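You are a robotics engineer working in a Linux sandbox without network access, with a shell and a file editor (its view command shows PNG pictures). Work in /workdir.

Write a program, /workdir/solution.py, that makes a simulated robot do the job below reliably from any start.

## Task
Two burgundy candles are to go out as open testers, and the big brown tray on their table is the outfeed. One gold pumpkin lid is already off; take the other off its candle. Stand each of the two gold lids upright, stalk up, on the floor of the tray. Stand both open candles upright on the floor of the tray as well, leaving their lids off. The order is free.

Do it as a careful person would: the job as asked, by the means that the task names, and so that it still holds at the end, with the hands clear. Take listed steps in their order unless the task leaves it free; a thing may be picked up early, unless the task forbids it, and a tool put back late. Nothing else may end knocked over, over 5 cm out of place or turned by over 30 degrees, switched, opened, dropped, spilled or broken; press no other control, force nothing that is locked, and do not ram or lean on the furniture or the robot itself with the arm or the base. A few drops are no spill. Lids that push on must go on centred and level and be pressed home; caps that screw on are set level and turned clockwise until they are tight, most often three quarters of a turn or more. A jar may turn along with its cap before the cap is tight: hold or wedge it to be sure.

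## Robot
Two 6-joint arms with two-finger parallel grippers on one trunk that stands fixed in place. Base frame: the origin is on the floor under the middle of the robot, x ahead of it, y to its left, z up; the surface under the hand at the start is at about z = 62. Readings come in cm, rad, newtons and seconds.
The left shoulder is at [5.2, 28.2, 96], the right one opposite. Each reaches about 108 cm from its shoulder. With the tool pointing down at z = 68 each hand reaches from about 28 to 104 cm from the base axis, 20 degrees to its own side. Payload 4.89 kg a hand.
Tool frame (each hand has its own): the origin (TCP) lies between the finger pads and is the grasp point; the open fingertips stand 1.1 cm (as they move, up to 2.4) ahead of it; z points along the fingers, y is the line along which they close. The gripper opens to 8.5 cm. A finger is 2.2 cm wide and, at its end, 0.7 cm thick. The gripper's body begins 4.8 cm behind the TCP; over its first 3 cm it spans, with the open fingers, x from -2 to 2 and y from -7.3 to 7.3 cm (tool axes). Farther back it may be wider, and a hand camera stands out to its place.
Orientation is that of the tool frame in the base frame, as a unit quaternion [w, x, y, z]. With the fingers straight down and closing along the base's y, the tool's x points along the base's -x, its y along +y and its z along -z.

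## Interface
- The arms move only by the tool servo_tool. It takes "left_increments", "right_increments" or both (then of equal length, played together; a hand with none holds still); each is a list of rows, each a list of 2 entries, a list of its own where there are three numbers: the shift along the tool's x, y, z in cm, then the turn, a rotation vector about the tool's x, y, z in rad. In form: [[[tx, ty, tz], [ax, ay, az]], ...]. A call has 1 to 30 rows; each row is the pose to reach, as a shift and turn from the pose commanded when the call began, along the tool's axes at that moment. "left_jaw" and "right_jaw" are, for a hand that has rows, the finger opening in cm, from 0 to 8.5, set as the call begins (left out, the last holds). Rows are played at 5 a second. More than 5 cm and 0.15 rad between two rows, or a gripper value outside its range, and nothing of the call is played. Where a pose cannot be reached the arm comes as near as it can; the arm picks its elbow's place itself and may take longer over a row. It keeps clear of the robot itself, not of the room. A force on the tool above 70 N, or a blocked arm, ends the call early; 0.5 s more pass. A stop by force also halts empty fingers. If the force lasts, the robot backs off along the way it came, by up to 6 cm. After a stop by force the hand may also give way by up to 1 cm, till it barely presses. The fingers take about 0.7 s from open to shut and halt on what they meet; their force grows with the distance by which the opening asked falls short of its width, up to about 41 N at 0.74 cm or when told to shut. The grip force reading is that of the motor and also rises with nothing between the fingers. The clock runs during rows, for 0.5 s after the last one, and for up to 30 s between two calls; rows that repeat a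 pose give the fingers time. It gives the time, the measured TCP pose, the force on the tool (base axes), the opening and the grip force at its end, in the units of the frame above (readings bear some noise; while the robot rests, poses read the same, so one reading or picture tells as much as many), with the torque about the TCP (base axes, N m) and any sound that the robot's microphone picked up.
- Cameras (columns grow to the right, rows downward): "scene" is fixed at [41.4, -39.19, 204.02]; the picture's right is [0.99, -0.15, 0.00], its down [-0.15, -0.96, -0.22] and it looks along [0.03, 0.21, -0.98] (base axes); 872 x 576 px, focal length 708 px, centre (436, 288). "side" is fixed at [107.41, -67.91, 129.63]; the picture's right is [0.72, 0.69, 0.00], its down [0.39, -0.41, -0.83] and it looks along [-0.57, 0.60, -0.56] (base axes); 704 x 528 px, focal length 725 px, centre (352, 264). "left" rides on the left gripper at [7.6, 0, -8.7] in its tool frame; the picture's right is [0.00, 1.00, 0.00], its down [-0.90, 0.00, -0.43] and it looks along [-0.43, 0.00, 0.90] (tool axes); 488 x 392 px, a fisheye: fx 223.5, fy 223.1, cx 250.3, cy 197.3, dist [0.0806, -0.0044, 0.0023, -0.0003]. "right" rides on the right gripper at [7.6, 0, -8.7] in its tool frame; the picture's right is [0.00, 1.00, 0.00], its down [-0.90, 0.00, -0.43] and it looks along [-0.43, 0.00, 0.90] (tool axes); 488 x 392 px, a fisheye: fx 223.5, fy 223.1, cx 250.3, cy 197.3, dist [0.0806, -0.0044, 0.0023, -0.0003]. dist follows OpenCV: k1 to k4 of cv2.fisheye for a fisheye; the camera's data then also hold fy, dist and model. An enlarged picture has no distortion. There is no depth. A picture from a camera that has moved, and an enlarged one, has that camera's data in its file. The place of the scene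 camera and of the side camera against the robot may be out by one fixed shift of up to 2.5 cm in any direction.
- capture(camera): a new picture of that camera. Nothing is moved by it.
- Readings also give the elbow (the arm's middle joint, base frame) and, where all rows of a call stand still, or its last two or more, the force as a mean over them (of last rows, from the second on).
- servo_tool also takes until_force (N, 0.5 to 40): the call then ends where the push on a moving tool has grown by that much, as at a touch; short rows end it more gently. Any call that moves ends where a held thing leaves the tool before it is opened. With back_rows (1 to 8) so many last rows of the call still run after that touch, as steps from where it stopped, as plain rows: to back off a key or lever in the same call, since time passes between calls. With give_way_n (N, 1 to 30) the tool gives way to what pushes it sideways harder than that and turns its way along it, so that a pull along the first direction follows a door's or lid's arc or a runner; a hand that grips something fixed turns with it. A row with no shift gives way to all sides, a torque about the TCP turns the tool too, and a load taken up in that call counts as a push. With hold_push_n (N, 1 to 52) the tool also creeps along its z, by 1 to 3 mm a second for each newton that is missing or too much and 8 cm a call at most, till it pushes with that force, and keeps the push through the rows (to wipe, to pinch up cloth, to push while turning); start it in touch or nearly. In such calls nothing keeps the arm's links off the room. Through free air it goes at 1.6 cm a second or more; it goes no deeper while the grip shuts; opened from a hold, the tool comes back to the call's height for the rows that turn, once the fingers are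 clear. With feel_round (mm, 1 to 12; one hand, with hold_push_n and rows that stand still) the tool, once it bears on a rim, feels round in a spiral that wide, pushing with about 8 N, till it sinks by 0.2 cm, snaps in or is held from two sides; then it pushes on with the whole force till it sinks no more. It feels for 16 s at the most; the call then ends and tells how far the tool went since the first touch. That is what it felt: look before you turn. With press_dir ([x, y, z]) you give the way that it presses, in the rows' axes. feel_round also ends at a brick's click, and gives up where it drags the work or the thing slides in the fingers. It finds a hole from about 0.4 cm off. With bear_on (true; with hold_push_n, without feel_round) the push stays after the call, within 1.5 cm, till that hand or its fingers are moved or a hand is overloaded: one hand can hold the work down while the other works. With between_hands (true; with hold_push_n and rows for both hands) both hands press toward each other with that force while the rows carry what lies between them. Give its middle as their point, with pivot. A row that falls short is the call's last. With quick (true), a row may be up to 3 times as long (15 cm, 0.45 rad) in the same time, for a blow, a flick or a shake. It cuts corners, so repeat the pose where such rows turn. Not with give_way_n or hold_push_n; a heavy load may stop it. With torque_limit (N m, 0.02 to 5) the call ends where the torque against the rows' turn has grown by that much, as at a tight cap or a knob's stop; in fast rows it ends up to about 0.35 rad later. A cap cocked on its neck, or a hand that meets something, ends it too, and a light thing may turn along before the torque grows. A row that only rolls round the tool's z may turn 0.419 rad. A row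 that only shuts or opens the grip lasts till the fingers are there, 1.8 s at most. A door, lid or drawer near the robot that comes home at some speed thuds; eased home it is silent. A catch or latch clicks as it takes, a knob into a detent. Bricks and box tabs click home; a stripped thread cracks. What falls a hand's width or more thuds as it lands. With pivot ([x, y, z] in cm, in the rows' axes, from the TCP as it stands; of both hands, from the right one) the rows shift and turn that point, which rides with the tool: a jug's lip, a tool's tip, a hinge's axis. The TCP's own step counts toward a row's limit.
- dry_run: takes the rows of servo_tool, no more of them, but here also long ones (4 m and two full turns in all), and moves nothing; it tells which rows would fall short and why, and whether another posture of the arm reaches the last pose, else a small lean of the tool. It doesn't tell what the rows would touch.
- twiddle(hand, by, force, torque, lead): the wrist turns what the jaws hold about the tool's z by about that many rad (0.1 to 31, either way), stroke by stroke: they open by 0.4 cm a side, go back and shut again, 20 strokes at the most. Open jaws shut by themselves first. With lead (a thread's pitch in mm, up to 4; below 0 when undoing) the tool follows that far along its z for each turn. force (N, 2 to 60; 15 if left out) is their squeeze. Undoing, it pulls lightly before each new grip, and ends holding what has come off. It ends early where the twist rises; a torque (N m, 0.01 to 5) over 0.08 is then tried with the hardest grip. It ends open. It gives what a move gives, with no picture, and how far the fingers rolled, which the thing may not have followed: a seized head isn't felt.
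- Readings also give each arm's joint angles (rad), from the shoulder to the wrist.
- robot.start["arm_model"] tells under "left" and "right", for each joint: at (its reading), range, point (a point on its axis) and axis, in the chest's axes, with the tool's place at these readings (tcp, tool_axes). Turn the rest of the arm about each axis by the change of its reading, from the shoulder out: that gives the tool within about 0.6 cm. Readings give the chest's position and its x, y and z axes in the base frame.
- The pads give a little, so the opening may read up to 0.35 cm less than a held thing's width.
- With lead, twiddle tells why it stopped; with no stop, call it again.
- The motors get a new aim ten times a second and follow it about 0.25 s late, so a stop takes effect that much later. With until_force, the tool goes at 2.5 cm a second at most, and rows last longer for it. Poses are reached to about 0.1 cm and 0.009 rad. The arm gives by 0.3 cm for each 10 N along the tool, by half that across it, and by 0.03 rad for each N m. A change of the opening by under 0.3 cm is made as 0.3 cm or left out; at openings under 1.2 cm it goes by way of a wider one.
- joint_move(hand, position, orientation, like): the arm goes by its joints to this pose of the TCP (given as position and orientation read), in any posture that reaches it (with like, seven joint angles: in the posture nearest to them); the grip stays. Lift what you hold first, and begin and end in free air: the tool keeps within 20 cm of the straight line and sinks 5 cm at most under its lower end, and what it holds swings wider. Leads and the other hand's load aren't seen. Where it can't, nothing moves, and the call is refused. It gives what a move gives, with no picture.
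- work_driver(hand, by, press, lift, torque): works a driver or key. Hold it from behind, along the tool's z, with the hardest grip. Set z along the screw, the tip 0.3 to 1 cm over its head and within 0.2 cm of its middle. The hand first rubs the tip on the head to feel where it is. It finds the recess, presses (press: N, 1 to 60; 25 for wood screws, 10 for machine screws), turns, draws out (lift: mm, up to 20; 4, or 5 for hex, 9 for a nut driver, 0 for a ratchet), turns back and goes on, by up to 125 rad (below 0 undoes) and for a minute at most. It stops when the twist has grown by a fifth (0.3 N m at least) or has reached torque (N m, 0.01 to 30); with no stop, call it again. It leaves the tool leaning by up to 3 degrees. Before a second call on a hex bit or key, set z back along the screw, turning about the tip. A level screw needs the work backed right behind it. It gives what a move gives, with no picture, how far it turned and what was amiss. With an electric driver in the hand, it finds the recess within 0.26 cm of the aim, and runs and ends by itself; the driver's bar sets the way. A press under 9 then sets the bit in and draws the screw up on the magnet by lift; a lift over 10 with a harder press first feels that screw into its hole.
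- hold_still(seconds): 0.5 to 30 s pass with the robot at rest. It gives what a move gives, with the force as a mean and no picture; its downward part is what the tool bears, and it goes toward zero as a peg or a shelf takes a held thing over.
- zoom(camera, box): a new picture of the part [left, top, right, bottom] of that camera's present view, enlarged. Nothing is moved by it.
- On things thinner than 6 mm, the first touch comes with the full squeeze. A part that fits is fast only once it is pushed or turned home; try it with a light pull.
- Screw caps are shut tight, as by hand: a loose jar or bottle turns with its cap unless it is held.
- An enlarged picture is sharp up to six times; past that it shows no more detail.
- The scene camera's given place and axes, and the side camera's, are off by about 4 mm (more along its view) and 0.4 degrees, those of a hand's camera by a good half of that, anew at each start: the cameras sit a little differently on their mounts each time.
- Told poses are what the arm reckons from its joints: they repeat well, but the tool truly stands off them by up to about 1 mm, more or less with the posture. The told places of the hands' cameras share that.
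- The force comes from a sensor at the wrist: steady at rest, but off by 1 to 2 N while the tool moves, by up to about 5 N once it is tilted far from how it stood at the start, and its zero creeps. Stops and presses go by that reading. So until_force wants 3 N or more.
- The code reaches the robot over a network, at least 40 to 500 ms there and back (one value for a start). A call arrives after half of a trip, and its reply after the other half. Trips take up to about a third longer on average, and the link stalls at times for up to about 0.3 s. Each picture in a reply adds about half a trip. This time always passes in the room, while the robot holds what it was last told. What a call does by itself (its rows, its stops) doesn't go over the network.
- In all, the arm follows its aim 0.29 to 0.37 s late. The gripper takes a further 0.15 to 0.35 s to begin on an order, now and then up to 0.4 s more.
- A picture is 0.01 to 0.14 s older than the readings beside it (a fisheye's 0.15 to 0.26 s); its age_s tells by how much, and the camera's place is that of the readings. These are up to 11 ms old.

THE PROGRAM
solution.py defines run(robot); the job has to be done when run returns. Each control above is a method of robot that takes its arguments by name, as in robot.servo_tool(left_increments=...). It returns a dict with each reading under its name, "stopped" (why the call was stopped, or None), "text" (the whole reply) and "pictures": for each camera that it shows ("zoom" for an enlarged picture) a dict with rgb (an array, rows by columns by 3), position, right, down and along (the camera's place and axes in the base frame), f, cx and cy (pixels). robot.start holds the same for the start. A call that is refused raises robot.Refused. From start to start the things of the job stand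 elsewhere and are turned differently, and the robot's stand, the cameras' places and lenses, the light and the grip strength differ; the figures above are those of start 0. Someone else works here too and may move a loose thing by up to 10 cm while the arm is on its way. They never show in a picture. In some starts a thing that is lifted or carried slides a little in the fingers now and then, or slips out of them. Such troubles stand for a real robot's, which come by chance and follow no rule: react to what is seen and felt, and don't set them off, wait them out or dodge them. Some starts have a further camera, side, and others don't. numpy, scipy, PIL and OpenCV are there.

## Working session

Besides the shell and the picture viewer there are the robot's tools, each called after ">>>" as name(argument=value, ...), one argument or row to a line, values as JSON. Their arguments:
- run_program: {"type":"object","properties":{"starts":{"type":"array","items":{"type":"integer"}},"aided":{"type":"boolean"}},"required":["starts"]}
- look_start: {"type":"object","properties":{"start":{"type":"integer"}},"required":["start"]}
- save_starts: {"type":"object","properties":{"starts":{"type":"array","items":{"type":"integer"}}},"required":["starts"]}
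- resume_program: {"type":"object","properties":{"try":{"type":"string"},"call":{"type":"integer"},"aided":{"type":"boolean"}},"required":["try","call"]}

Start 0 reads:
time: 0.0
left_position: [58.51, 25.55, 89.28]
left_orientation: [0.001, 0.0, 1.0, 0.0]
left_contact_force: [0.0, 0.0, 0.0]
left_ft_torque: [0.0, 0.0, 0.0]
left_width: 8.51
left_grasp_force: 0.1
left_joint angles: [0.058, 0.283, 0.0, 1.927, 2.21, 1.571, 0.058]
left_elbow: [17.81, 40.6, 136.81]
right_position: [54.21, -28.99, 93.22]
right_orientation: [0.0, 0.0, 1.0, 0.0]
right_contact_force: [0.0, 0.0, 0.0]
right_ft_torque: [0.0, 0.0, 0.0]
right_width: 8.51
right_grasp_force: 0.1
right_joint angles: [-0.007, 0.115, 0.0, 2.016, 2.131, 1.571, -0.007]
right_elbow: [10.88, -41.3, 138.2]
chest position: [-0.0, -0.01, 95.98]
chest axes: [[1.0, 0.0, 0.0], [0.0, 1.0, 0.0], [0.0, 0.0, 1.0]]
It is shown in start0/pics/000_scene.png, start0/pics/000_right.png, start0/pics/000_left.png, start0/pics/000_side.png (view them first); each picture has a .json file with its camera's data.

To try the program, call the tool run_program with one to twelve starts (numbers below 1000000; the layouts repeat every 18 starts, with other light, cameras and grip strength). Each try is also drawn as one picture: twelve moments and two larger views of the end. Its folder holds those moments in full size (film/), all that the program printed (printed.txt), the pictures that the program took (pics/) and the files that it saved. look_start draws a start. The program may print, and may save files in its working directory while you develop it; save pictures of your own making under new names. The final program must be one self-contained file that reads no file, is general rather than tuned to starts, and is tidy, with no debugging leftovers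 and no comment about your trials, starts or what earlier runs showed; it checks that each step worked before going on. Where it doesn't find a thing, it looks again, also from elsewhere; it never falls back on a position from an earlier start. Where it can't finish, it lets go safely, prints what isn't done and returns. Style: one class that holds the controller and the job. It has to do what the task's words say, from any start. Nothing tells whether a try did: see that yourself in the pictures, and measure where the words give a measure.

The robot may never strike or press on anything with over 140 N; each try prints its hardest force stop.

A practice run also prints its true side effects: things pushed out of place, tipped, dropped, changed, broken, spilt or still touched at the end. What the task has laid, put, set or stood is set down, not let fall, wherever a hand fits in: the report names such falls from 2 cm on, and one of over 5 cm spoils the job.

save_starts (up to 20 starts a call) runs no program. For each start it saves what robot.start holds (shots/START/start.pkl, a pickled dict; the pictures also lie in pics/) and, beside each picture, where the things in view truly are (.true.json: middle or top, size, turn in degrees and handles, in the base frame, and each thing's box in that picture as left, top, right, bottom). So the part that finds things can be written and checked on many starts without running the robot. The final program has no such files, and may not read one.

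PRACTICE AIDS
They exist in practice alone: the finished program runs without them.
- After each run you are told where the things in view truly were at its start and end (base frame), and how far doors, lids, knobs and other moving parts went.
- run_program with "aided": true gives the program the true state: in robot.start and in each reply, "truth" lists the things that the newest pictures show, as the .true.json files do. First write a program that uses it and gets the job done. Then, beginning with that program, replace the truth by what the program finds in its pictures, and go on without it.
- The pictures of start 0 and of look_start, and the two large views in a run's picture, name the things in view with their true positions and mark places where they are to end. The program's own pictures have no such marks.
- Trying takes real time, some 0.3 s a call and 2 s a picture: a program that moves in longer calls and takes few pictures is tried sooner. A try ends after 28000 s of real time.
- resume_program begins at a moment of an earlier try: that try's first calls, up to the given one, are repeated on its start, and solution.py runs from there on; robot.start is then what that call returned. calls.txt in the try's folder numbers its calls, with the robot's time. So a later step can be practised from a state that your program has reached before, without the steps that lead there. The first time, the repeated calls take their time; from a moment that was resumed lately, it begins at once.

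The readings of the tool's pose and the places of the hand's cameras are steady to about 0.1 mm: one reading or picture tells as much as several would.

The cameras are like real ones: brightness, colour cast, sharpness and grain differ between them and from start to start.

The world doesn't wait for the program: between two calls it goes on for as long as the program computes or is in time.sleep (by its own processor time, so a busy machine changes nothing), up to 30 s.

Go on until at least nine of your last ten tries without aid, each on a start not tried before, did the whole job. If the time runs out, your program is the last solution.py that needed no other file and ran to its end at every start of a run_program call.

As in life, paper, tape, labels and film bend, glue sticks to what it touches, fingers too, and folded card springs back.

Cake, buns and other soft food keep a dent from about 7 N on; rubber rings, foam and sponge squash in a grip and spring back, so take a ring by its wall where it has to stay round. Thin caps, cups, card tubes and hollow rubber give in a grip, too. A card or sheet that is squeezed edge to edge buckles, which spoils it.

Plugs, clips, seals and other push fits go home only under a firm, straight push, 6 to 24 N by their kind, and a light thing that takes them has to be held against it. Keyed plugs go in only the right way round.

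```bash
cd /workdir; ls -laR . | head -50; cat start0/pics/*.json; nproc; free -g; python3 -c "import cv2, scipy, numpy; print(cv2.__version__, scipy.__version__, numpy.__version__)"
```

```text
.:
total 16
drwxr-xr-x  4 agent agent 4096 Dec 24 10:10 .
drwxr-xr-x 22 root  root  4096 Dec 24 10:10 ..
drwxr-xr-x  2 agent agent 4096 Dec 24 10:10 pics
drwxr-xr-x  3 agent agent 4096 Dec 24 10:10 start0

./pics:
total 8
drwxr-xr-x 2 agent agent 4096 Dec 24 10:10 .
drwxr-xr-x 4 agent agent 4096 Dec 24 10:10 ..

./start0:
total 12
drwxr-xr-x 3 agent agent 4096 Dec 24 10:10 .
drwxr-xr-x 4 agent agent 4096 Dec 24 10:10 ..
drwxr-xr-x 2 agent agent 4096 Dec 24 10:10 pics

./start0/pics:
total 1496
drwxr-xr-x 2 agent agent   4096 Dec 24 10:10 .
drwxr-xr-x 3 agent agent   4096 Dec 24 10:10 ..
-rw-r--r-- 1 agent agent    267 Jan  1  1970 000_left.json
-rw-r--r-- 1 agent agent 232235 Jan  1  1970 000_left.png
-rw-r--r-- 1 agent agent    263 Jan  1  1970 000_right.json
-rw-r--r-- 1 agent agent 242969 Jan  1  1970 000_right.png
-rw-r--r-- 1 agent agent    196 Jan  1  1970 000_scene.json
-rw-r--r-- 1 agent agent 554952 Jan  1  1970 000_scene.png
-rw-r--r-- 1 agent agent    195 Jan  1  1970 000_side.json
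-rw-r--r-- 1 agent agent 467378 Jan  1  1970 000_side.png
{"position": [50.95, 25.58, 98.0], "right": [0.0002, 1.0, -0.0], "down": [0.9028, -0.0002, 0.4301], "along": [0.4301, -0.0001, -0.9028], "f": 223.5, "cx": 250.3, "cy": 197.3, "fy": 223.1, "dist": [0.0806, -0.0044, 0.0023, -0.0003], "model": "fisheye", "age_s": 0.238}{"position": [46.67, -28.9, 101.87], "right": [0.0008, 1.0, 0.0005], "down": [0.903, -0.001, 0.4296], "along": [0.4296, 0.0, -0.903], "f": 223.5, "cx": 250.3, "cy": 197.3, "fy": 223.1, "dist": [0.0806, -0.0044, 0.0023, -0.0003], "model": "fisheye", "age_s": 0.23}{"position": [41.4, -39.19, 204.02], "right": [0.9885, -0.1512, 0.0], "down": [-0.1476, -0.9649, -0.2173], "along": [0.0329, 0.2148, -0.9761], "f": 707.5, "cx": 436.0, "cy": 288.0, "age_s": 0.114}{"position": [107.41, -67.91, 129.63], "right": [0.7209, 0.693, 0.0], "down": [0.3897, -0.4054, -0.8269], "along": [-0.573, 0.5961, -0.5624], "f": 725.3, "cx": 352.0, "cy": 264.0, "age_s": 0.099}2
               total        used        free      shared  buff/cache   available
Mem:               3           0           3           0           0           3
Swap:              0           0           0
4.12.0 1.16.1 2.3.5
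```

View /workdir/start0/pics/000_scene.png

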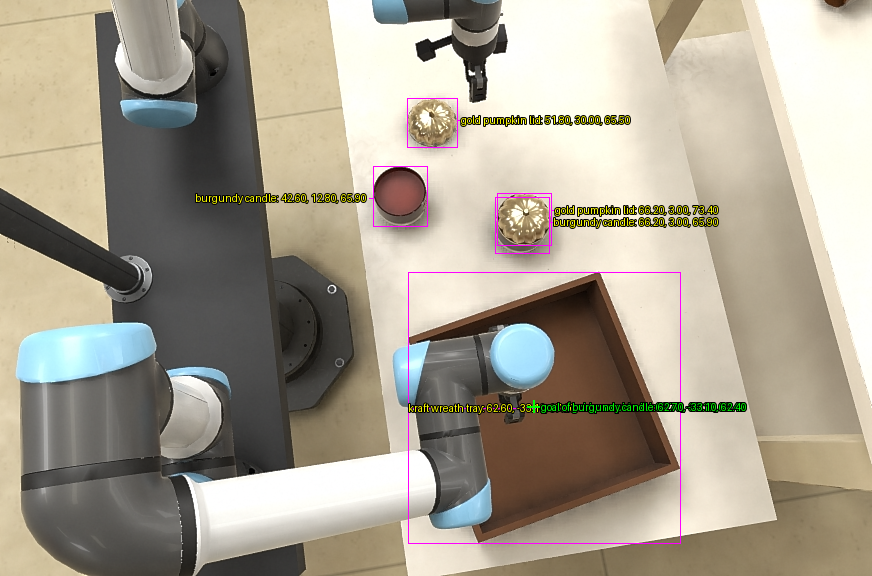

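View /workdir/start0/pics/000_side.png

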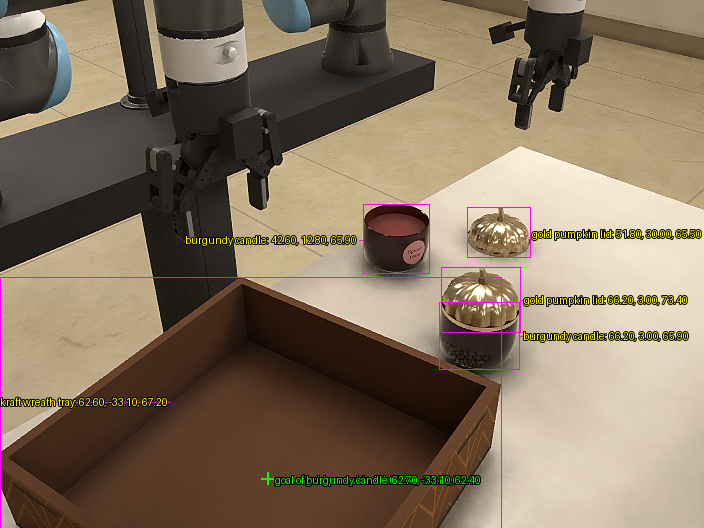

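View /workdir/start0/pics/000_left.png

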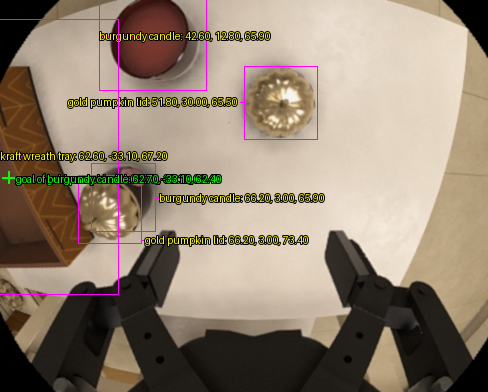

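View /workdir/start0/pics/000_right.png

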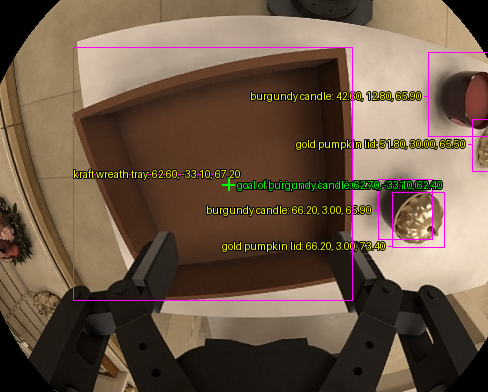

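>>> save_starts(
  starts=[0,1,2,3,4,5,6,7,8,9,10,11,12,13,14,15,16,17],
)

```text
shots/0: start.pkl, pics/000_scene.true.json, pics/000_right.true.json, pics/000_left.true.json, pics/000_side.true.json
shots/1: start.pkl, pics/000_scene.true.json, pics/000_right.true.json, pics/000_left.true.json, pics/000_side.true.json
shots/2: start.pkl, pics/000_scene.true.json, pics/000_right.true.json, pics/000_left.true.json, pics/000_side.true.json
shots/3: start.pkl, pics/000_scene.true.json, pics/000_right.true.json, pics/000_left.true.json, pics/000_side.true.json
shots/4: start.pkl, pics/000_scene.true.json, pics/000_right.true.json, pics/000_left.true.json, pics/000_side.true.json
shots/5: start.pkl, pics/000_scene.true.json, pics/000_right.true.json, pics/000_left.true.json, pics/000_side.true.json
shots/6: start.pkl, pics/000_scene.true.json, pics/000_right.true.json, pics/000_left.true.json, pics/000_side.true.json
shots/7: start.pkl, pics/000_scene.true.json, pics/000_right.true.json, pics/000_left.true.json, pics/000_side.true.json
shots/8: start.pkl, pics/000_scene.true.json, pics/000_right.true.json, pics/000_left.true.json, pics/000_side.true.json
shots/9: start.pkl, pics/000_scene.true.json, pics/000_right.true.json, pics/000_left.true.json, pics/000_side.true.json
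shots/10: start.pkl, pics/000_scene.true.json, pics/000_right.true.json, pics/000_left.true.json, pics/000_side.true.json
shots/11: start.pkl, pics/000_scene.true.json, pics/000_right.true.json, pics/000_left.true.json, pics/000_side.true.json
shots/12: start.pkl, pics/000_scene.true.json, pics/000_right.true.json, pics/000_left.true.json, pics/000_side.true.json
shots/13: start.pkl, pics/000_scene.true.json, pics/000_right.true.json, pics/000_left.true.json, pics/000_side.true.json
shots/14: start.pkl, pics/000_scene.true.json, pics/000_right.true.json, pics/000_left.true.json, pics/000_side.true.json
shots/15: start.pkl, pics/000_scene.true.json, pics/000_right.true.json, pics/000_left.true.json, pics/000_side.true.json
shots/16: start.pkl, pics/000_scene.true.json, pics/000_right.true.json, pics/000_left.true.json, pics/000_side.true.json
shots/17: start.pkl, pics/000_scene.true.json, pics/000_right.true.json, pics/000_left.true.json, pics/000_side.true.json
```

```bash
cd /workdir; ls shots/0 shots/0/pics; cat shots/0/pics/000_scene.true.json; echo; python3 -c "
import pickle
d=pickle.load(open('shots/0/start.pkl','rb'))
for k,v in d.items():
    if k=='pictures':
        for c,p in v.items():
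            print(c,{a:(b if a!='rgb' else b.shape) for a,b in p.items()})
    else: print(k,repr(v))
"
```

```text
shots/0:
pics
start.pkl

shots/0/pics:
000_left.json
000_left.png
000_left.true.json
000_right.json
000_right.png
000_right.true.json
000_scene.json
000_scene.png
000_scene.true.json
000_side.json
000_side.png
000_side.true.json
{"time_s": 0.0, "things": [{"name": "gold pumpkin lid", "centre": [51.8, 30.0, 65.5], "size": [10.4, 10.4, 7.0], "yaw": -180.0, "tilt": 0, "foot_top_z": [62.0, 69.0], "box": [407, 98, 457, 147]}, {"name": "upper left wreath tray", "top": [62.7, -33.1, 62.4], "size": [36.0, 36.0], "yaw": -170.0}, {"name": "burgundy candle", "centre": [66.2, 3.0, 65.9], "size": [10.6, 10.6, 7.8], "yaw": -130.0, "tilt": 0, "foot_top_z": [62.0, 69.8], "box": [495, 197, 549, 253]}, {"name": "gold pumpkin lid", "centre": [66.2, 3.0, 73.4], "size": [10.2, 10.2, 7.0], "yaw": -130.0, "tilt": 0, "foot_top_z": [69.8, 76.9], "box": [497, 193, 551, 245]}, {"name": "burgundy candle", "centre": [42.6, 12.8, 65.9], "size": [10.8, 10.8, 7.8], "yaw": 76.0, "tilt": 0, "foot_top_z": [62.0, 69.8], "box": [373, 166, 427, 226]}, {"name": "kraft wreath tray", "centre": [62.6, -33.1, 67.2], "size": [39.0, 39.0, 10.5], "yaw": -170.0, "tilt": 0, "foot_top_z": [62.0, 72.5], "box": [408, 272, 680, 543]}]}
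stopped None
text 'time: 0.0\nleft_position: [58.51, 25.55, 89.28]\nleft_orientation: [0.001, 0.0, 1.0, 0.0]\nleft_contact_force: [0.0, 0.0, 0.0]\nleft_ft_torque: [0.0, 0.0, 0.0]\nleft_width: 8.51\nleft_grasp_force: 0.1\nleft_joint angles: [0.058, 0.283, 0.0, 1.927, 2.21, 1.571, 0.058]\nleft_elbow: [17.81, 40.6, 136.81]\nright_position: [54.21, -28.99, 93.22]\nright_orientation: [0.0, 0.0, 1.0, 0.0]\nright_contact_force: [0.0, 0.0, 0.0]\nright_ft_torque: [0.0, 0.0, 0.0]\nright_width: 8.51\nright_grasp_force: 0.1\nright_joint angles: [-0.007, 0.115, 0.0, 2.016, 2.131, 1.571, -0.007]\nright_elbow: [10.88, -41.3, 138.2]\nchest position: [-0.0, -0.01, 95.98]\nchest axes: [[1.0, 0.0, 0.0], [0.0, 1.0, 0.0], [0.0, 0.0, 1.0]]'
time 0.0
left_position [58.51, 25.55, 89.28]
left_orientation [0.001, 0.0, 1.0, 0.0]
left_contact_force [0.0, 0.0, 0.0]
left_ft_torque [0.0, 0.0, 0.0]
left_width 8.51
left_grasp_force 0.1
left_joint angles [0.058, 0.283, 0.0, 1.927, 2.21, 1.571, 0.058]
left_elbow [17.81, 40.6, 136.81]
right_position [54.21, -28.99, 93.22]
right_orientation [0.0, 0.0, 1.0, 0.0]
right_contact_force [0.0, 0.0, 0.0]
right_ft_torque [0.0, 0.0, 0.0]
right_width 8.51
right_grasp_force 0.1
right_joint angles [-0.007, 0.115, 0.0, 2.016, 2.131, 1.571, -0.007]
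right_elbow [10.88, -41.3, 138.2]
chest position [-0.0, -0.01, 95.98]
chest axes [[1.0, 0.0, 0.0], [0.0, 1.0, 0.0], [0.0, 0.0, 1.0]]
scene {'position': array([ 41.4 , -39.19, 204.02]), 'right': array([ 0.9885, -0.1512,  0.    ]), 'down': array([-0.1476, -0.9649, -0.2173]), 'along': array([ 0.0329,  0.2148, -0.9761]), 'f': 707.5, 'cx': 436.0, 'cy': 288.0, 'age_s': 0.114, 'rgb': (576, 872, 3)}
right {'position': array([ 46.67, -28.9 , 101.87]), 'right': array([8.e-04, 1.e+00, 5.e-04]), 'down': array([ 0.903 , -0.001 ,  0.4296]), 'along': array([ 0.4296,  0.    , -0.903 ]), 'f': 223.5, 'cx': 250.3, 'cy': 197.3, 'fy': 223.1, 'dist': array([ 0.0806, -0.0044,  0.0023, -0.0003]), 'model': 'fisheye', 'age_s': 0.23, 'rgb': (392, 488, 3)}
left {'position': array([50.95, 25.58, 98.  ]), 'right': array([ 2.e-04,  1.e+00, -0.e+00]), 'down': array([ 9.028e-01, -2.000e-04,  4.301e-01]), 'along': array([ 4.301e-01, -1.000e-04, -9.028e-01]), 'f': 223.5, 'cx': 250.3, 'cy': 197.3, 'fy': 223.1, 'dist': array([ 0.0806, -0.0044,  0.0023, -0.0003]), 'model': 'fisheye', 'age_s': 0.238, 'rgb': (392, 488, 3)}
side {'position': array([107.41, -67.91, 129.63]), 'right': array([0.7209, 0.693 , 0.    ]), 'down': array([ 0.3897, -0.4054, -0.8269]), 'along': array([-0.573 ,  0.5961, -0.5624]), 'f': 725.3, 'cx': 352.0, 'cy': 264.0, 'age_s': 0.099, 'rgb': (528, 704, 3)}
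arm_model {'left': {'at': [0.0576, 0.28222, 0.0, 1.92632, 2.20994, 1.57027, 0.05742], 'range': [[-2.96706, 2.96706], [-1.65806, 1.95477], [0.0, 0.0], [0.03491, 2.86234], [-1.15192, 4.76475], [-2.96706, 2.96706], [-3.05433, 3.05433]], 'point': [[6.0, 42.0, 0.0], [5.21, 28.22, 0.0], [5.21, 28.22, 0.0], [17.77, 40.62, 40.82], [49.22, 38.8, 17.48], [48.49, 26.13, 17.48], [58.48, 25.54, 7.49]], 'axis': [[0.0, 0.0, -1.0], [0.0576, 0.9983, 0.0], [0.0, 0.0, 0.0], [0.0576, 0.9983, 0.0], [-0.0576, -0.9983, 0.0], [0.9983, -0.0576, 0.0013], [-0.0013, 0.0006, 1.0]], 'slides': [False, False, False, False, False, False, False], 'tcp': [58.5, 25.54, -6.71], 'tool_axes': [[-1.0, 0.0001, -0.0013], [0.0001, 1.0, -0.0006], [0.0013, -0.0006, -1.0]]}, 'right': {'at': [-0.00785, 0.11484, 0.0, 2.01516, 2.1307, 1.57097, -0.00698], 'range': [[-2.96706, 2.96706], [-1.65806, 1.95477], [0.0, 0.0], [0.03491, 2.86234], [-1.15192, 4.76475], [-2.96706, 2.96706], [-3.05433, 3.05433]], 'point': [[6.0, -42.0, 0.0], [6.11, -28.2, 0.0], [6.11, -28.2, 0.0], [10.88, -41.34, 42.22], [44.1, -41.6, 21.42], [44.2, -28.9, 21.42], [54.21, -28.98, 11.43]], 'axis': [[0.0, 0.0, 1.0], [0.0078, 1.0, 0.0], [0.0, 0.0, 0.0], [0.0078, 1.0, 0.0], [-0.0078, -1.0, 0.0], [-1.0, 0.0078, -0.0006], [0.0006, -0.0001, -1.0]], 'slides': [False, False, False, False, False, False, False], 'tcp': [54.22, -28.98, -2.78], 'tool_axes': [[-1.0, 0.0008, -0.0006], [0.0008, 1.0, -0.0001], [0.0006, -0.0001, -1.0]]}}
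```

```bash
cd /workdir; cat > summ.py <<'E'
import pickle,json,sys,glob,os
for s in sorted(int(os.path.basename(p)) for p in glob.glob('shots/*')):
    if len(sys.argv)>1 and str(s) not in sys.argv[1:]: continue
    d=pickle.load(open(f'shots/{s}/start.pkl','rb'))
    print('==',s,d['left_position'],d['right_position'],list(d['pictures']), d['pictures']['scene']['position'], d['pictures']['scene']['f'], d['pictures']['scene']['rgb'].shape, d['chest position'])
    seen={}
    for f in glob.glob(f'shots/{s}/pics/*.true.json'):
        for t in json.load(open(f))['things']:
            k=(t['name'],tuple(t.get('centre',t.get('top'))))
            seen[k]=t
    for k in sorted(seen):
        t=seen[k]; print('   ',t['name'],k[1],t['size'],t['yaw'],t.get('tilt'),t.get('foot_top_z'))
E
python3 summ.py
```

```text
== 0 [58.51, 25.55, 89.28] [54.21, -28.99, 93.22] ['scene', 'right', 'left', 'side'] [ 41.4  -39.19 204.02] 707.5 (576, 872, 3) [-0.0, -0.01, 95.98]
    burgundy candle (42.6, 12.8, 65.9) [10.8, 10.8, 7.8] 76.0 0 [62.0, 69.8]
    burgundy candle (66.2, 3.0, 65.9) [10.6, 10.6, 7.8] -130.0 0 [62.0, 69.8]
    gold pumpkin lid (51.8, 30.0, 65.5) [10.4, 10.4, 7.0] -180.0 0 [62.0, 69.0]
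    gold pumpkin lid (66.2, 3.0, 73.4) [10.2, 10.2, 7.0] -130.0 0 [69.8, 76.9]
    kraft wreath tray (62.6, -33.1, 67.2) [39.0, 39.0, 10.5] -170.0 0 [62.0, 72.5]
    upper left wreath tray (62.7, -33.1, 62.4) [36.0, 36.0] -170.0 None None
== 1 [60.79, 21.04, 97.92] [56.2, -38.52, 87.6] ['scene', 'right', 'left', 'side'] [ 86.74 -12.79 173.24] 607.7 (576, 872, 3) [-0.02, -0.01, 95.99]
    burgundy candle (37.4, -4.1, 65.9) [10.8, 10.8, 7.8] 25.0 0 [62.0, 69.8]
    burgundy candle (89.0, -1.0, 65.9) [10.6, 10.6, 7.8] 151.0 0 [62.0, 69.8]
    gold pumpkin lid (50.0, 19.2, 65.5) [10.4, 10.4, 7.0] -180.0 0 [62.0, 69.0]
    gold pumpkin lid (89.0, -1.0, 73.4) [10.2, 10.2, 7.0] 151.0 0 [69.8, 76.9]
    kraft wreath tray (71.7, -38.8, 67.2) [39.0, 39.0, 10.5] 169.0 0 [62.0, 72.5]
    upper left wreath tray (71.8, -38.8, 62.4) [36.0, 36.0] 168.0 None None
== 2 [76.94, 23.73, 87.52] [73.05, -33.17, 91.81] ['scene', 'right', 'left', 'side'] [ 67.38 -24.35 179.82] 709.8 (576, 872, 3) [-0.0, 0.01, 95.98]
    burgundy candle (56.8, -4.7, 65.9) [10.8, 10.8, 7.8] 65.0 0 [62.0, 69.8]
    burgundy candle (91.8, 13.7, 65.9) [10.6, 10.6, 7.8] 85.0 0 [62.0, 69.8]
    gold pumpkin lid (55.0, 21.0, 65.5) [10.4, 10.4, 7.0] 180.0 0 [62.0, 69.0]
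    gold pumpkin lid (91.8, 13.7, 73.4) [10.2, 10.2, 7.0] 85.0 0 [69.8, 76.9]
    kraft wreath tray (44.3, -37.6, 67.2) [39.0, 39.0, 10.5] 173.0 0 [62.0, 72.5]
    upper left wreath tray (44.4, -37.6, 62.4) [36.0, 36.0] 173.0 None None
== 3 [60.55, 35.84, 97.99] [64.08, -8.33, 98.35] ['scene', 'right', 'left', 'side'] [ 21.12  17.22 173.68] 762.8 (576, 872, 3) [0.01, -0.01, 96.0]
    burgundy candle (44.1, 31.4, 65.9) [10.8, 10.8, 7.8] 175.0 0 [62.0, 69.8]
    burgundy candle (65.4, 20.6, 65.9) [10.6, 10.6, 7.8] -118.0 0 [62.0, 69.8]
    gold pumpkin lid (55.0, 44.8, 65.5) [10.4, 10.4, 7.0] 180.0 0 [62.0, 69.0]
    gold pumpkin lid (65.4, 20.6, 73.4) [10.2, 10.2, 7.0] -118.0 0 [69.8, 76.9]
    kraft wreath tray (48.8, -23.9, 67.2) [39.0, 39.0, 10.5] 104.0 0 [62.0, 72.5]
    upper left wreath tray (48.8, -24.0, 62.4) [36.0, 36.0] 103.0 None None
== 4 [71.27, 22.5, 92.01] [68.95, -38.68, 91.9] ['scene', 'right', 'left', 'side'] [ 59.5  -27.55 218.45] 579.5 (576, 872, 3) [-0.0, 0.03, 95.99]
    burgundy candle (69.2, 0.0, 65.9) [10.8, 10.8, 7.8] 5.0 0 [62.0, 69.8]
    burgundy candle (93.2, 18.7, 65.9) [10.6, 10.6, 7.8] 35.0 0 [62.0, 69.8]
    gold pumpkin lid (55.0, 31.0, 65.5) [10.4, 10.4, 7.0] -180.0 0 [62.0, 69.0]
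    gold pumpkin lid (93.2, 18.7, 73.4) [10.2, 10.2, 7.0] 35.0 0 [69.8, 76.9]
    kraft wreath tray (68.1, -48.9, 67.2) [39.0, 39.0, 10.5] 161.0 0 [62.0, 72.5]
    upper left wreath tray (68.2, -48.9, 62.4) [36.0, 36.0] 160.0 None None
== 5 [52.44, 43.02, 94.93] [55.97, 3.06, 89.57] ['scene', 'right', 'left', 'side'] [ 34.33   2.14 178.87] 679.3 (576, 872, 3) [-0.01, -0.0, 96.0]
    burgundy candle (31.7, 26.5, 65.9) [10.8, 10.8, 7.8] 144.0 0 [62.0, 69.8]
    burgundy candle (74.9, 43.5, 65.9) [10.6, 10.6, 7.8] 175.0 0 [62.0, 69.8]
    gold pumpkin lid (50.0, 39.8, 65.5) [10.4, 10.4, 7.0] -180.0 0 [62.0, 69.0]
    gold pumpkin lid (74.9, 43.5, 73.4) [10.2, 10.2, 7.0] 175.0 0 [69.8, 76.9]
    kraft wreath tray (52.5, -19.9, 67.2) [39.0, 39.0, 10.5] 44.0 0 [62.0, 72.5]
    upper left wreath tray (52.4, -20.0, 62.4) [36.0, 36.0] 43.0 None None
== 6 [56.07, -1.34, 89.1] [48.18, -60.21, 97.71] ['scene', 'right', 'left', 'side'] [ 40.58 -50.78 171.63] 513.4 (576, 872, 3) [0.0, 0.01, 96.0]
    burgundy candle (40.6, -0.7, 65.9) [10.8, 10.8, 7.8] 125.0 0 [62.0, 69.8]
    burgundy candle (52.9, -38.7, 65.9) [10.6, 10.6, 7.8] -83.0 0 [62.0, 69.8]
    gold pumpkin lid (52.9, -38.7, 73.4) [10.2, 10.2, 7.0] -83.0 0 [69.8, 76.9]
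    gold pumpkin lid (63.3, -7.4, 65.5) [10.4, 10.4, 7.0] 135.0 0 [62.0, 69.0]
    kraft wreath tray (40.3, -73.1, 67.2) [39.0, 39.0, 10.5] -134.0 0 [62.0, 72.5]
    upper left wreath tray (40.4, -73.0, 62.4) [36.0, 36.0] -134.0 None None
== 7 [67.05, 39.73, 94.54] [69.1, -11.41, 87.56] ['scene', 'right', 'left', 'side'] [ 57.82  15.34 166.89] 476.4 (576, 872, 3) [0.01, 0.01, 96.01]
    burgundy candle (38.7, 18.7, 65.9) [10.8, 10.8, 7.8] -144.0 0 [62.0, 69.8]
    burgundy candle (95.7, 22.2, 65.9) [10.6, 10.6, 7.8] 171.0 0 [62.0, 69.8]
    gold pumpkin lid (60.0, 40.2, 65.5) [10.4, 10.4, 7.0] 180.0 0 [62.0, 69.0]
    gold pumpkin lid (95.7, 22.2, 73.4) [10.2, 10.2, 7.0] 171.0 0 [69.8, 76.9]
    kraft wreath tray (76.1, -10.9, 67.2) [39.0, 39.0, 10.5] 102.0 0 [62.0, 72.5]
    upper left wreath tray (76.1, -11.0, 62.4) [36.0, 36.0] 102.0 None None
== 8 [61.88, 43.04, 90.38] [54.23, -13.99, 91.66] ['scene', 'right', 'left', 'side'] [ 25.01  10.07 173.39] 667.7 (576, 872, 3) [-0.01, -0.0, 95.99]
    burgundy candle (56.6, 10.5, 65.9) [10.8, 10.8, 7.8] -179.0 0 [62.0, 69.8]
    burgundy candle (57.0, 24.4, 65.9) [10.6, 10.6, 7.8] 154.0 0 [62.0, 69.8]
    gold pumpkin lid (40.6, 30.0, 65.5) [10.4, 10.4, 7.0] 180.0 0 [62.0, 69.0]
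    gold pumpkin lid (57.0, 24.4, 73.4) [10.2, 10.2, 7.0] 154.0 0 [69.8, 76.9]
    kraft wreath tray (57.6, -28.1, 67.2) [39.0, 39.0, 10.5] -51.0 0 [62.0, 72.5]
    upper left wreath tray (57.5, -28.0, 62.4) [36.0, 36.0] -52.0 None None
== 9 [65.75, 36.81, 89.99] [56.15, -21.57, 97.59] ['scene', 'right', 'left', 'side'] [ 52.6   25.55 170.23] 558.1 (576, 872, 3) [-0.01, -0.02, 96.01]
    burgundy candle (59.7, 0.9, 65.9) [10.8, 10.8, 7.8] -29.0 0 [62.0, 69.8]
    burgundy candle (71.6, 22.3, 65.9) [10.6, 10.6, 7.8] -104.0 0 [62.0, 69.8]
    gold pumpkin lid (55.0, 30.7, 65.5) [10.4, 10.4, 7.0] 180.0 0 [62.0, 69.0]
    gold pumpkin lid (71.6, 22.3, 73.4) [10.2, 10.2, 7.0] -104.0 0 [69.8, 76.9]
    kraft wreath tray (67.9, -38.2, 67.2) [39.0, 39.0, 10.5] 159.0 0 [62.0, 72.5]
    upper left wreath tray (68.0, -38.3, 62.4) [36.0, 36.0] 158.0 None None
== 10 [68.85, 41.66, 88.44] [63.65, -25.3, 91.93] ['scene', 'right', 'left', 'side'] [ 32.3   18.66 176.74] 603.2 (576, 872, 3) [-0.01, 0.01, 96.0]
    burgundy candle (63.8, 1.5, 65.9) [10.8, 10.8, 7.8] -178.0 0 [62.0, 69.8]
    burgundy candle (74.3, 28.0, 65.9) [10.6, 10.6, 7.8] 8.0 0 [62.0, 69.8]
    gold pumpkin lid (46.4, 25.0, 65.5) [10.4, 10.4, 7.0] 180.0 0 [62.0, 69.0]
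    gold pumpkin lid (74.3, 28.0, 73.4) [10.2, 10.2, 7.0] 8.0 0 [69.8, 76.9]
    kraft wreath tray (51.4, -41.3, 67.2) [39.0, 39.0, 10.5] -13.0 0 [62.0, 72.5]
    upper left wreath tray (51.3, -41.3, 62.4) [36.0, 36.0] -14.0 None None
== 11 [55.32, 8.94, 92.06] [53.01, -38.62, 96.96] ['scene', 'right', 'left', 'side'] [ 96.93 -13.32 171.55] 600.9 (576, 872, 3) [0.02, -0.0, 96.01]
    burgundy candle (42.7, -9.0, 65.9) [10.8, 10.8, 7.8] 59.0 0 [62.0, 69.8]
    burgundy candle (95.1, -8.4, 65.9) [10.6, 10.6, 7.8] 7.0 0 [62.0, 69.8]
    gold pumpkin lid (55.0, 7.7, 65.5) [10.4, 10.4, 7.0] -180.0 0 [62.0, 69.0]
    gold pumpkin lid (95.1, -8.4, 73.4) [10.2, 10.2, 7.0] 7.0 0 [69.8, 76.9]
    kraft wreath tray (84.0, -47.9, 67.2) [39.0, 39.0, 10.5] 178.0 0 [62.0, 72.5]
    upper left wreath tray (84.1, -47.9, 62.4) [36.0, 36.0] 177.0 None None
== 12 [57.55, 29.4, 91.14] [66.88, -28.7, 97.16] ['scene', 'right', 'left', 'side'] [ 80.41 -40.61 168.03] 556.3 (576, 872, 3) [-0.0, -0.0, 95.99]
    burgundy candle (45.4, 20.4, 65.9) [10.8, 10.8, 7.8] -6.0 0 [62.0, 69.8]
    burgundy candle (87.0, 8.5, 65.9) [10.6, 10.6, 7.8] 82.0 0 [62.0, 69.8]
    gold pumpkin lid (68.4, 30.0, 65.5) [10.4, 10.4, 7.0] 180.0 0 [62.0, 69.0]
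    gold pumpkin lid (87.0, 8.5, 73.4) [10.2, 10.2, 7.0] 82.0 0 [69.8, 76.9]
    kraft wreath tray (79.1, -27.0, 67.2) [39.0, 39.0, 10.5] 132.0 0 [62.0, 72.5]
    upper left wreath tray (79.2, -27.1, 62.4) [36.0, 36.0] 131.0 None None
== 13 [69.95, 15.72, 89.54] [69.26, -34.08, 96.99] ['scene', 'right', 'left', 'side'] [ 51.22  -5.31 170.06] 617.6 (576, 872, 3) [-0.0, 0.02, 96.01]
    burgundy candle (45.8, -14.2, 65.9) [10.8, 10.8, 7.8] -156.0 0 [62.0, 69.8]
    burgundy candle (74.2, 6.5, 65.9) [10.6, 10.6, 7.8] -61.0 0 [62.0, 69.8]
    gold pumpkin lid (55.0, 15.5, 65.5) [10.4, 10.4, 7.0] 180.0 0 [62.0, 69.0]
    gold pumpkin lid (74.2, 6.5, 73.4) [10.2, 10.2, 7.0] -61.0 0 [69.8, 76.9]
    kraft wreath tray (69.0, -42.5, 67.2) [39.0, 39.0, 10.5] 180.0 0 [62.0, 72.5]
    upper left wreath tray (69.1, -42.5, 62.4) [36.0, 36.0] 179.0 None None
== 14 [69.21, 30.47, 92.91] [60.66, -24.9, 97.98] ['scene', 'right', 'left', 'side'] [ 87.06 -21.31 207.17] 791.3 (576, 872, 3) [-0.0, 0.02, 95.98]
    burgundy candle (41.4, 5.1, 65.9) [10.8, 10.8, 7.8] 62.0 0 [62.0, 69.8]
    burgundy candle (85.3, 3.3, 65.9) [10.6, 10.6, 7.8] -11.0 0 [62.0, 69.8]
    gold pumpkin lid (60.0, 21.1, 65.5) [10.4, 10.4, 7.0] 180.0 0 [62.0, 69.0]
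    gold pumpkin lid (85.3, 3.3, 73.4) [10.2, 10.2, 7.0] -11.0 0 [69.8, 76.9]
    kraft wreath tray (78.0, -35.1, 67.2) [39.0, 39.0, 10.5] 154.0 0 [62.0, 72.5]
    upper left wreath tray (78.1, -35.2, 62.4) [36.0, 36.0] 153.0 None None
== 15 [51.79, 41.14, 89.41] [54.64, -12.59, 98.05] ['scene', 'right', 'left', 'side'] [ 67.17 -11.01 180.59] 559.7 (576, 872, 3) [-0.01, -0.0, 96.02]
    burgundy candle (37.6, 14.5, 65.9) [10.8, 10.8, 7.8] 24.0 0 [62.0, 69.8]
    burgundy candle (70.5, 40.7, 65.9) [10.6, 10.6, 7.8] 178.0 0 [62.0, 69.8]
    gold pumpkin lid (55.0, 40.1, 65.5) [10.4, 10.4, 7.0] 180.0 0 [62.0, 69.0]
    gold pumpkin lid (70.5, 40.7, 73.4) [10.2, 10.2, 7.0] 178.0 0 [69.8, 76.9]
    upper left wreath tray (68.3, -42.1, 62.4) [36.0, 36.0] -86.0 None None
== 16 [56.74, 30.61, 91.77] [63.92, -9.3, 90.68] ['scene', 'right', 'left', 'side'] [ 64.95   0.58 174.04] 601.7 (576, 872, 3) [-0.01, 0.0, 95.99]
    burgundy candle (35.9, 19.1, 65.9) [10.8, 10.8, 7.8] 39.0 0 [62.0, 69.8]
    burgundy candle (67.5, 22.8, 65.9) [10.6, 10.6, 7.8] -138.0 0 [62.0, 69.8]
    gold pumpkin lid (43.9, 35.0, 65.5) [10.4, 10.4, 7.0] 180.0 0 [62.0, 69.0]
    gold pumpkin lid (67.5, 22.8, 73.4) [10.2, 10.2, 7.0] -138.0 0 [69.8, 76.9]
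    kraft wreath tray (68.9, -26.5, 67.2) [39.0, 39.0, 10.5] 155.0 0 [62.0, 72.5]
    upper left wreath tray (69.0, -26.6, 62.4) [36.0, 36.0] 154.0 None None
== 17 [53.82, 33.28, 97.59] [70.04, -20.24, 92.98] ['scene', 'right', 'left', 'side'] [ 74.27 -16.53 178.52] 430.0 (576, 872, 3) [0.01, -0.02, 96.0]
    burgundy candle (52.6, 0.4, 65.9) [10.8, 10.8, 7.8] 146.0 0 [62.0, 69.8]
    burgundy candle (94.7, 23.3, 65.9) [10.6, 10.6, 7.8] -169.0 0 [62.0, 69.8]
    gold pumpkin lid (60.0, 36.8, 65.5) [10.4, 10.4, 7.0] 180.0 0 [62.0, 69.0]
    gold pumpkin lid (94.7, 23.3, 73.4) [10.2, 10.2, 7.0] -169.0 0 [69.8, 76.9]
    kraft wreath tray (79.3, -37.2, 67.2) [39.0, 39.0, 10.5] -109.0 0 [62.0, 72.5]
    upper left wreath tray (79.3, -37.1, 62.4) [36.0, 36.0] -109.0 None None
```

```bash
cd /workdir; mkdir -p my; python3 -c "
import pickle,numpy as np,cv2
for g in range(2):
    ims=[]
    for s in range(9*g,9*g+9):
        d=pickle.load(open(f'shots/{s}/start.pkl','rb'))
        im=cv2.resize(d['pictures']['scene']['rgb'],(654,432),interpolation=cv2.INTER_AREA)[:,:,::-1].copy()
        cv2.putText(im,str(s),(5,25),0,0.9,(0,0,255),2)
        ims.append(im)
    cv2.imwrite(f'my/scenes{g}.png',np.vstack([np.hstack(ims[i*3:i*3+3]) for i in range(3)]))
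"
```

```text
(no output)
```

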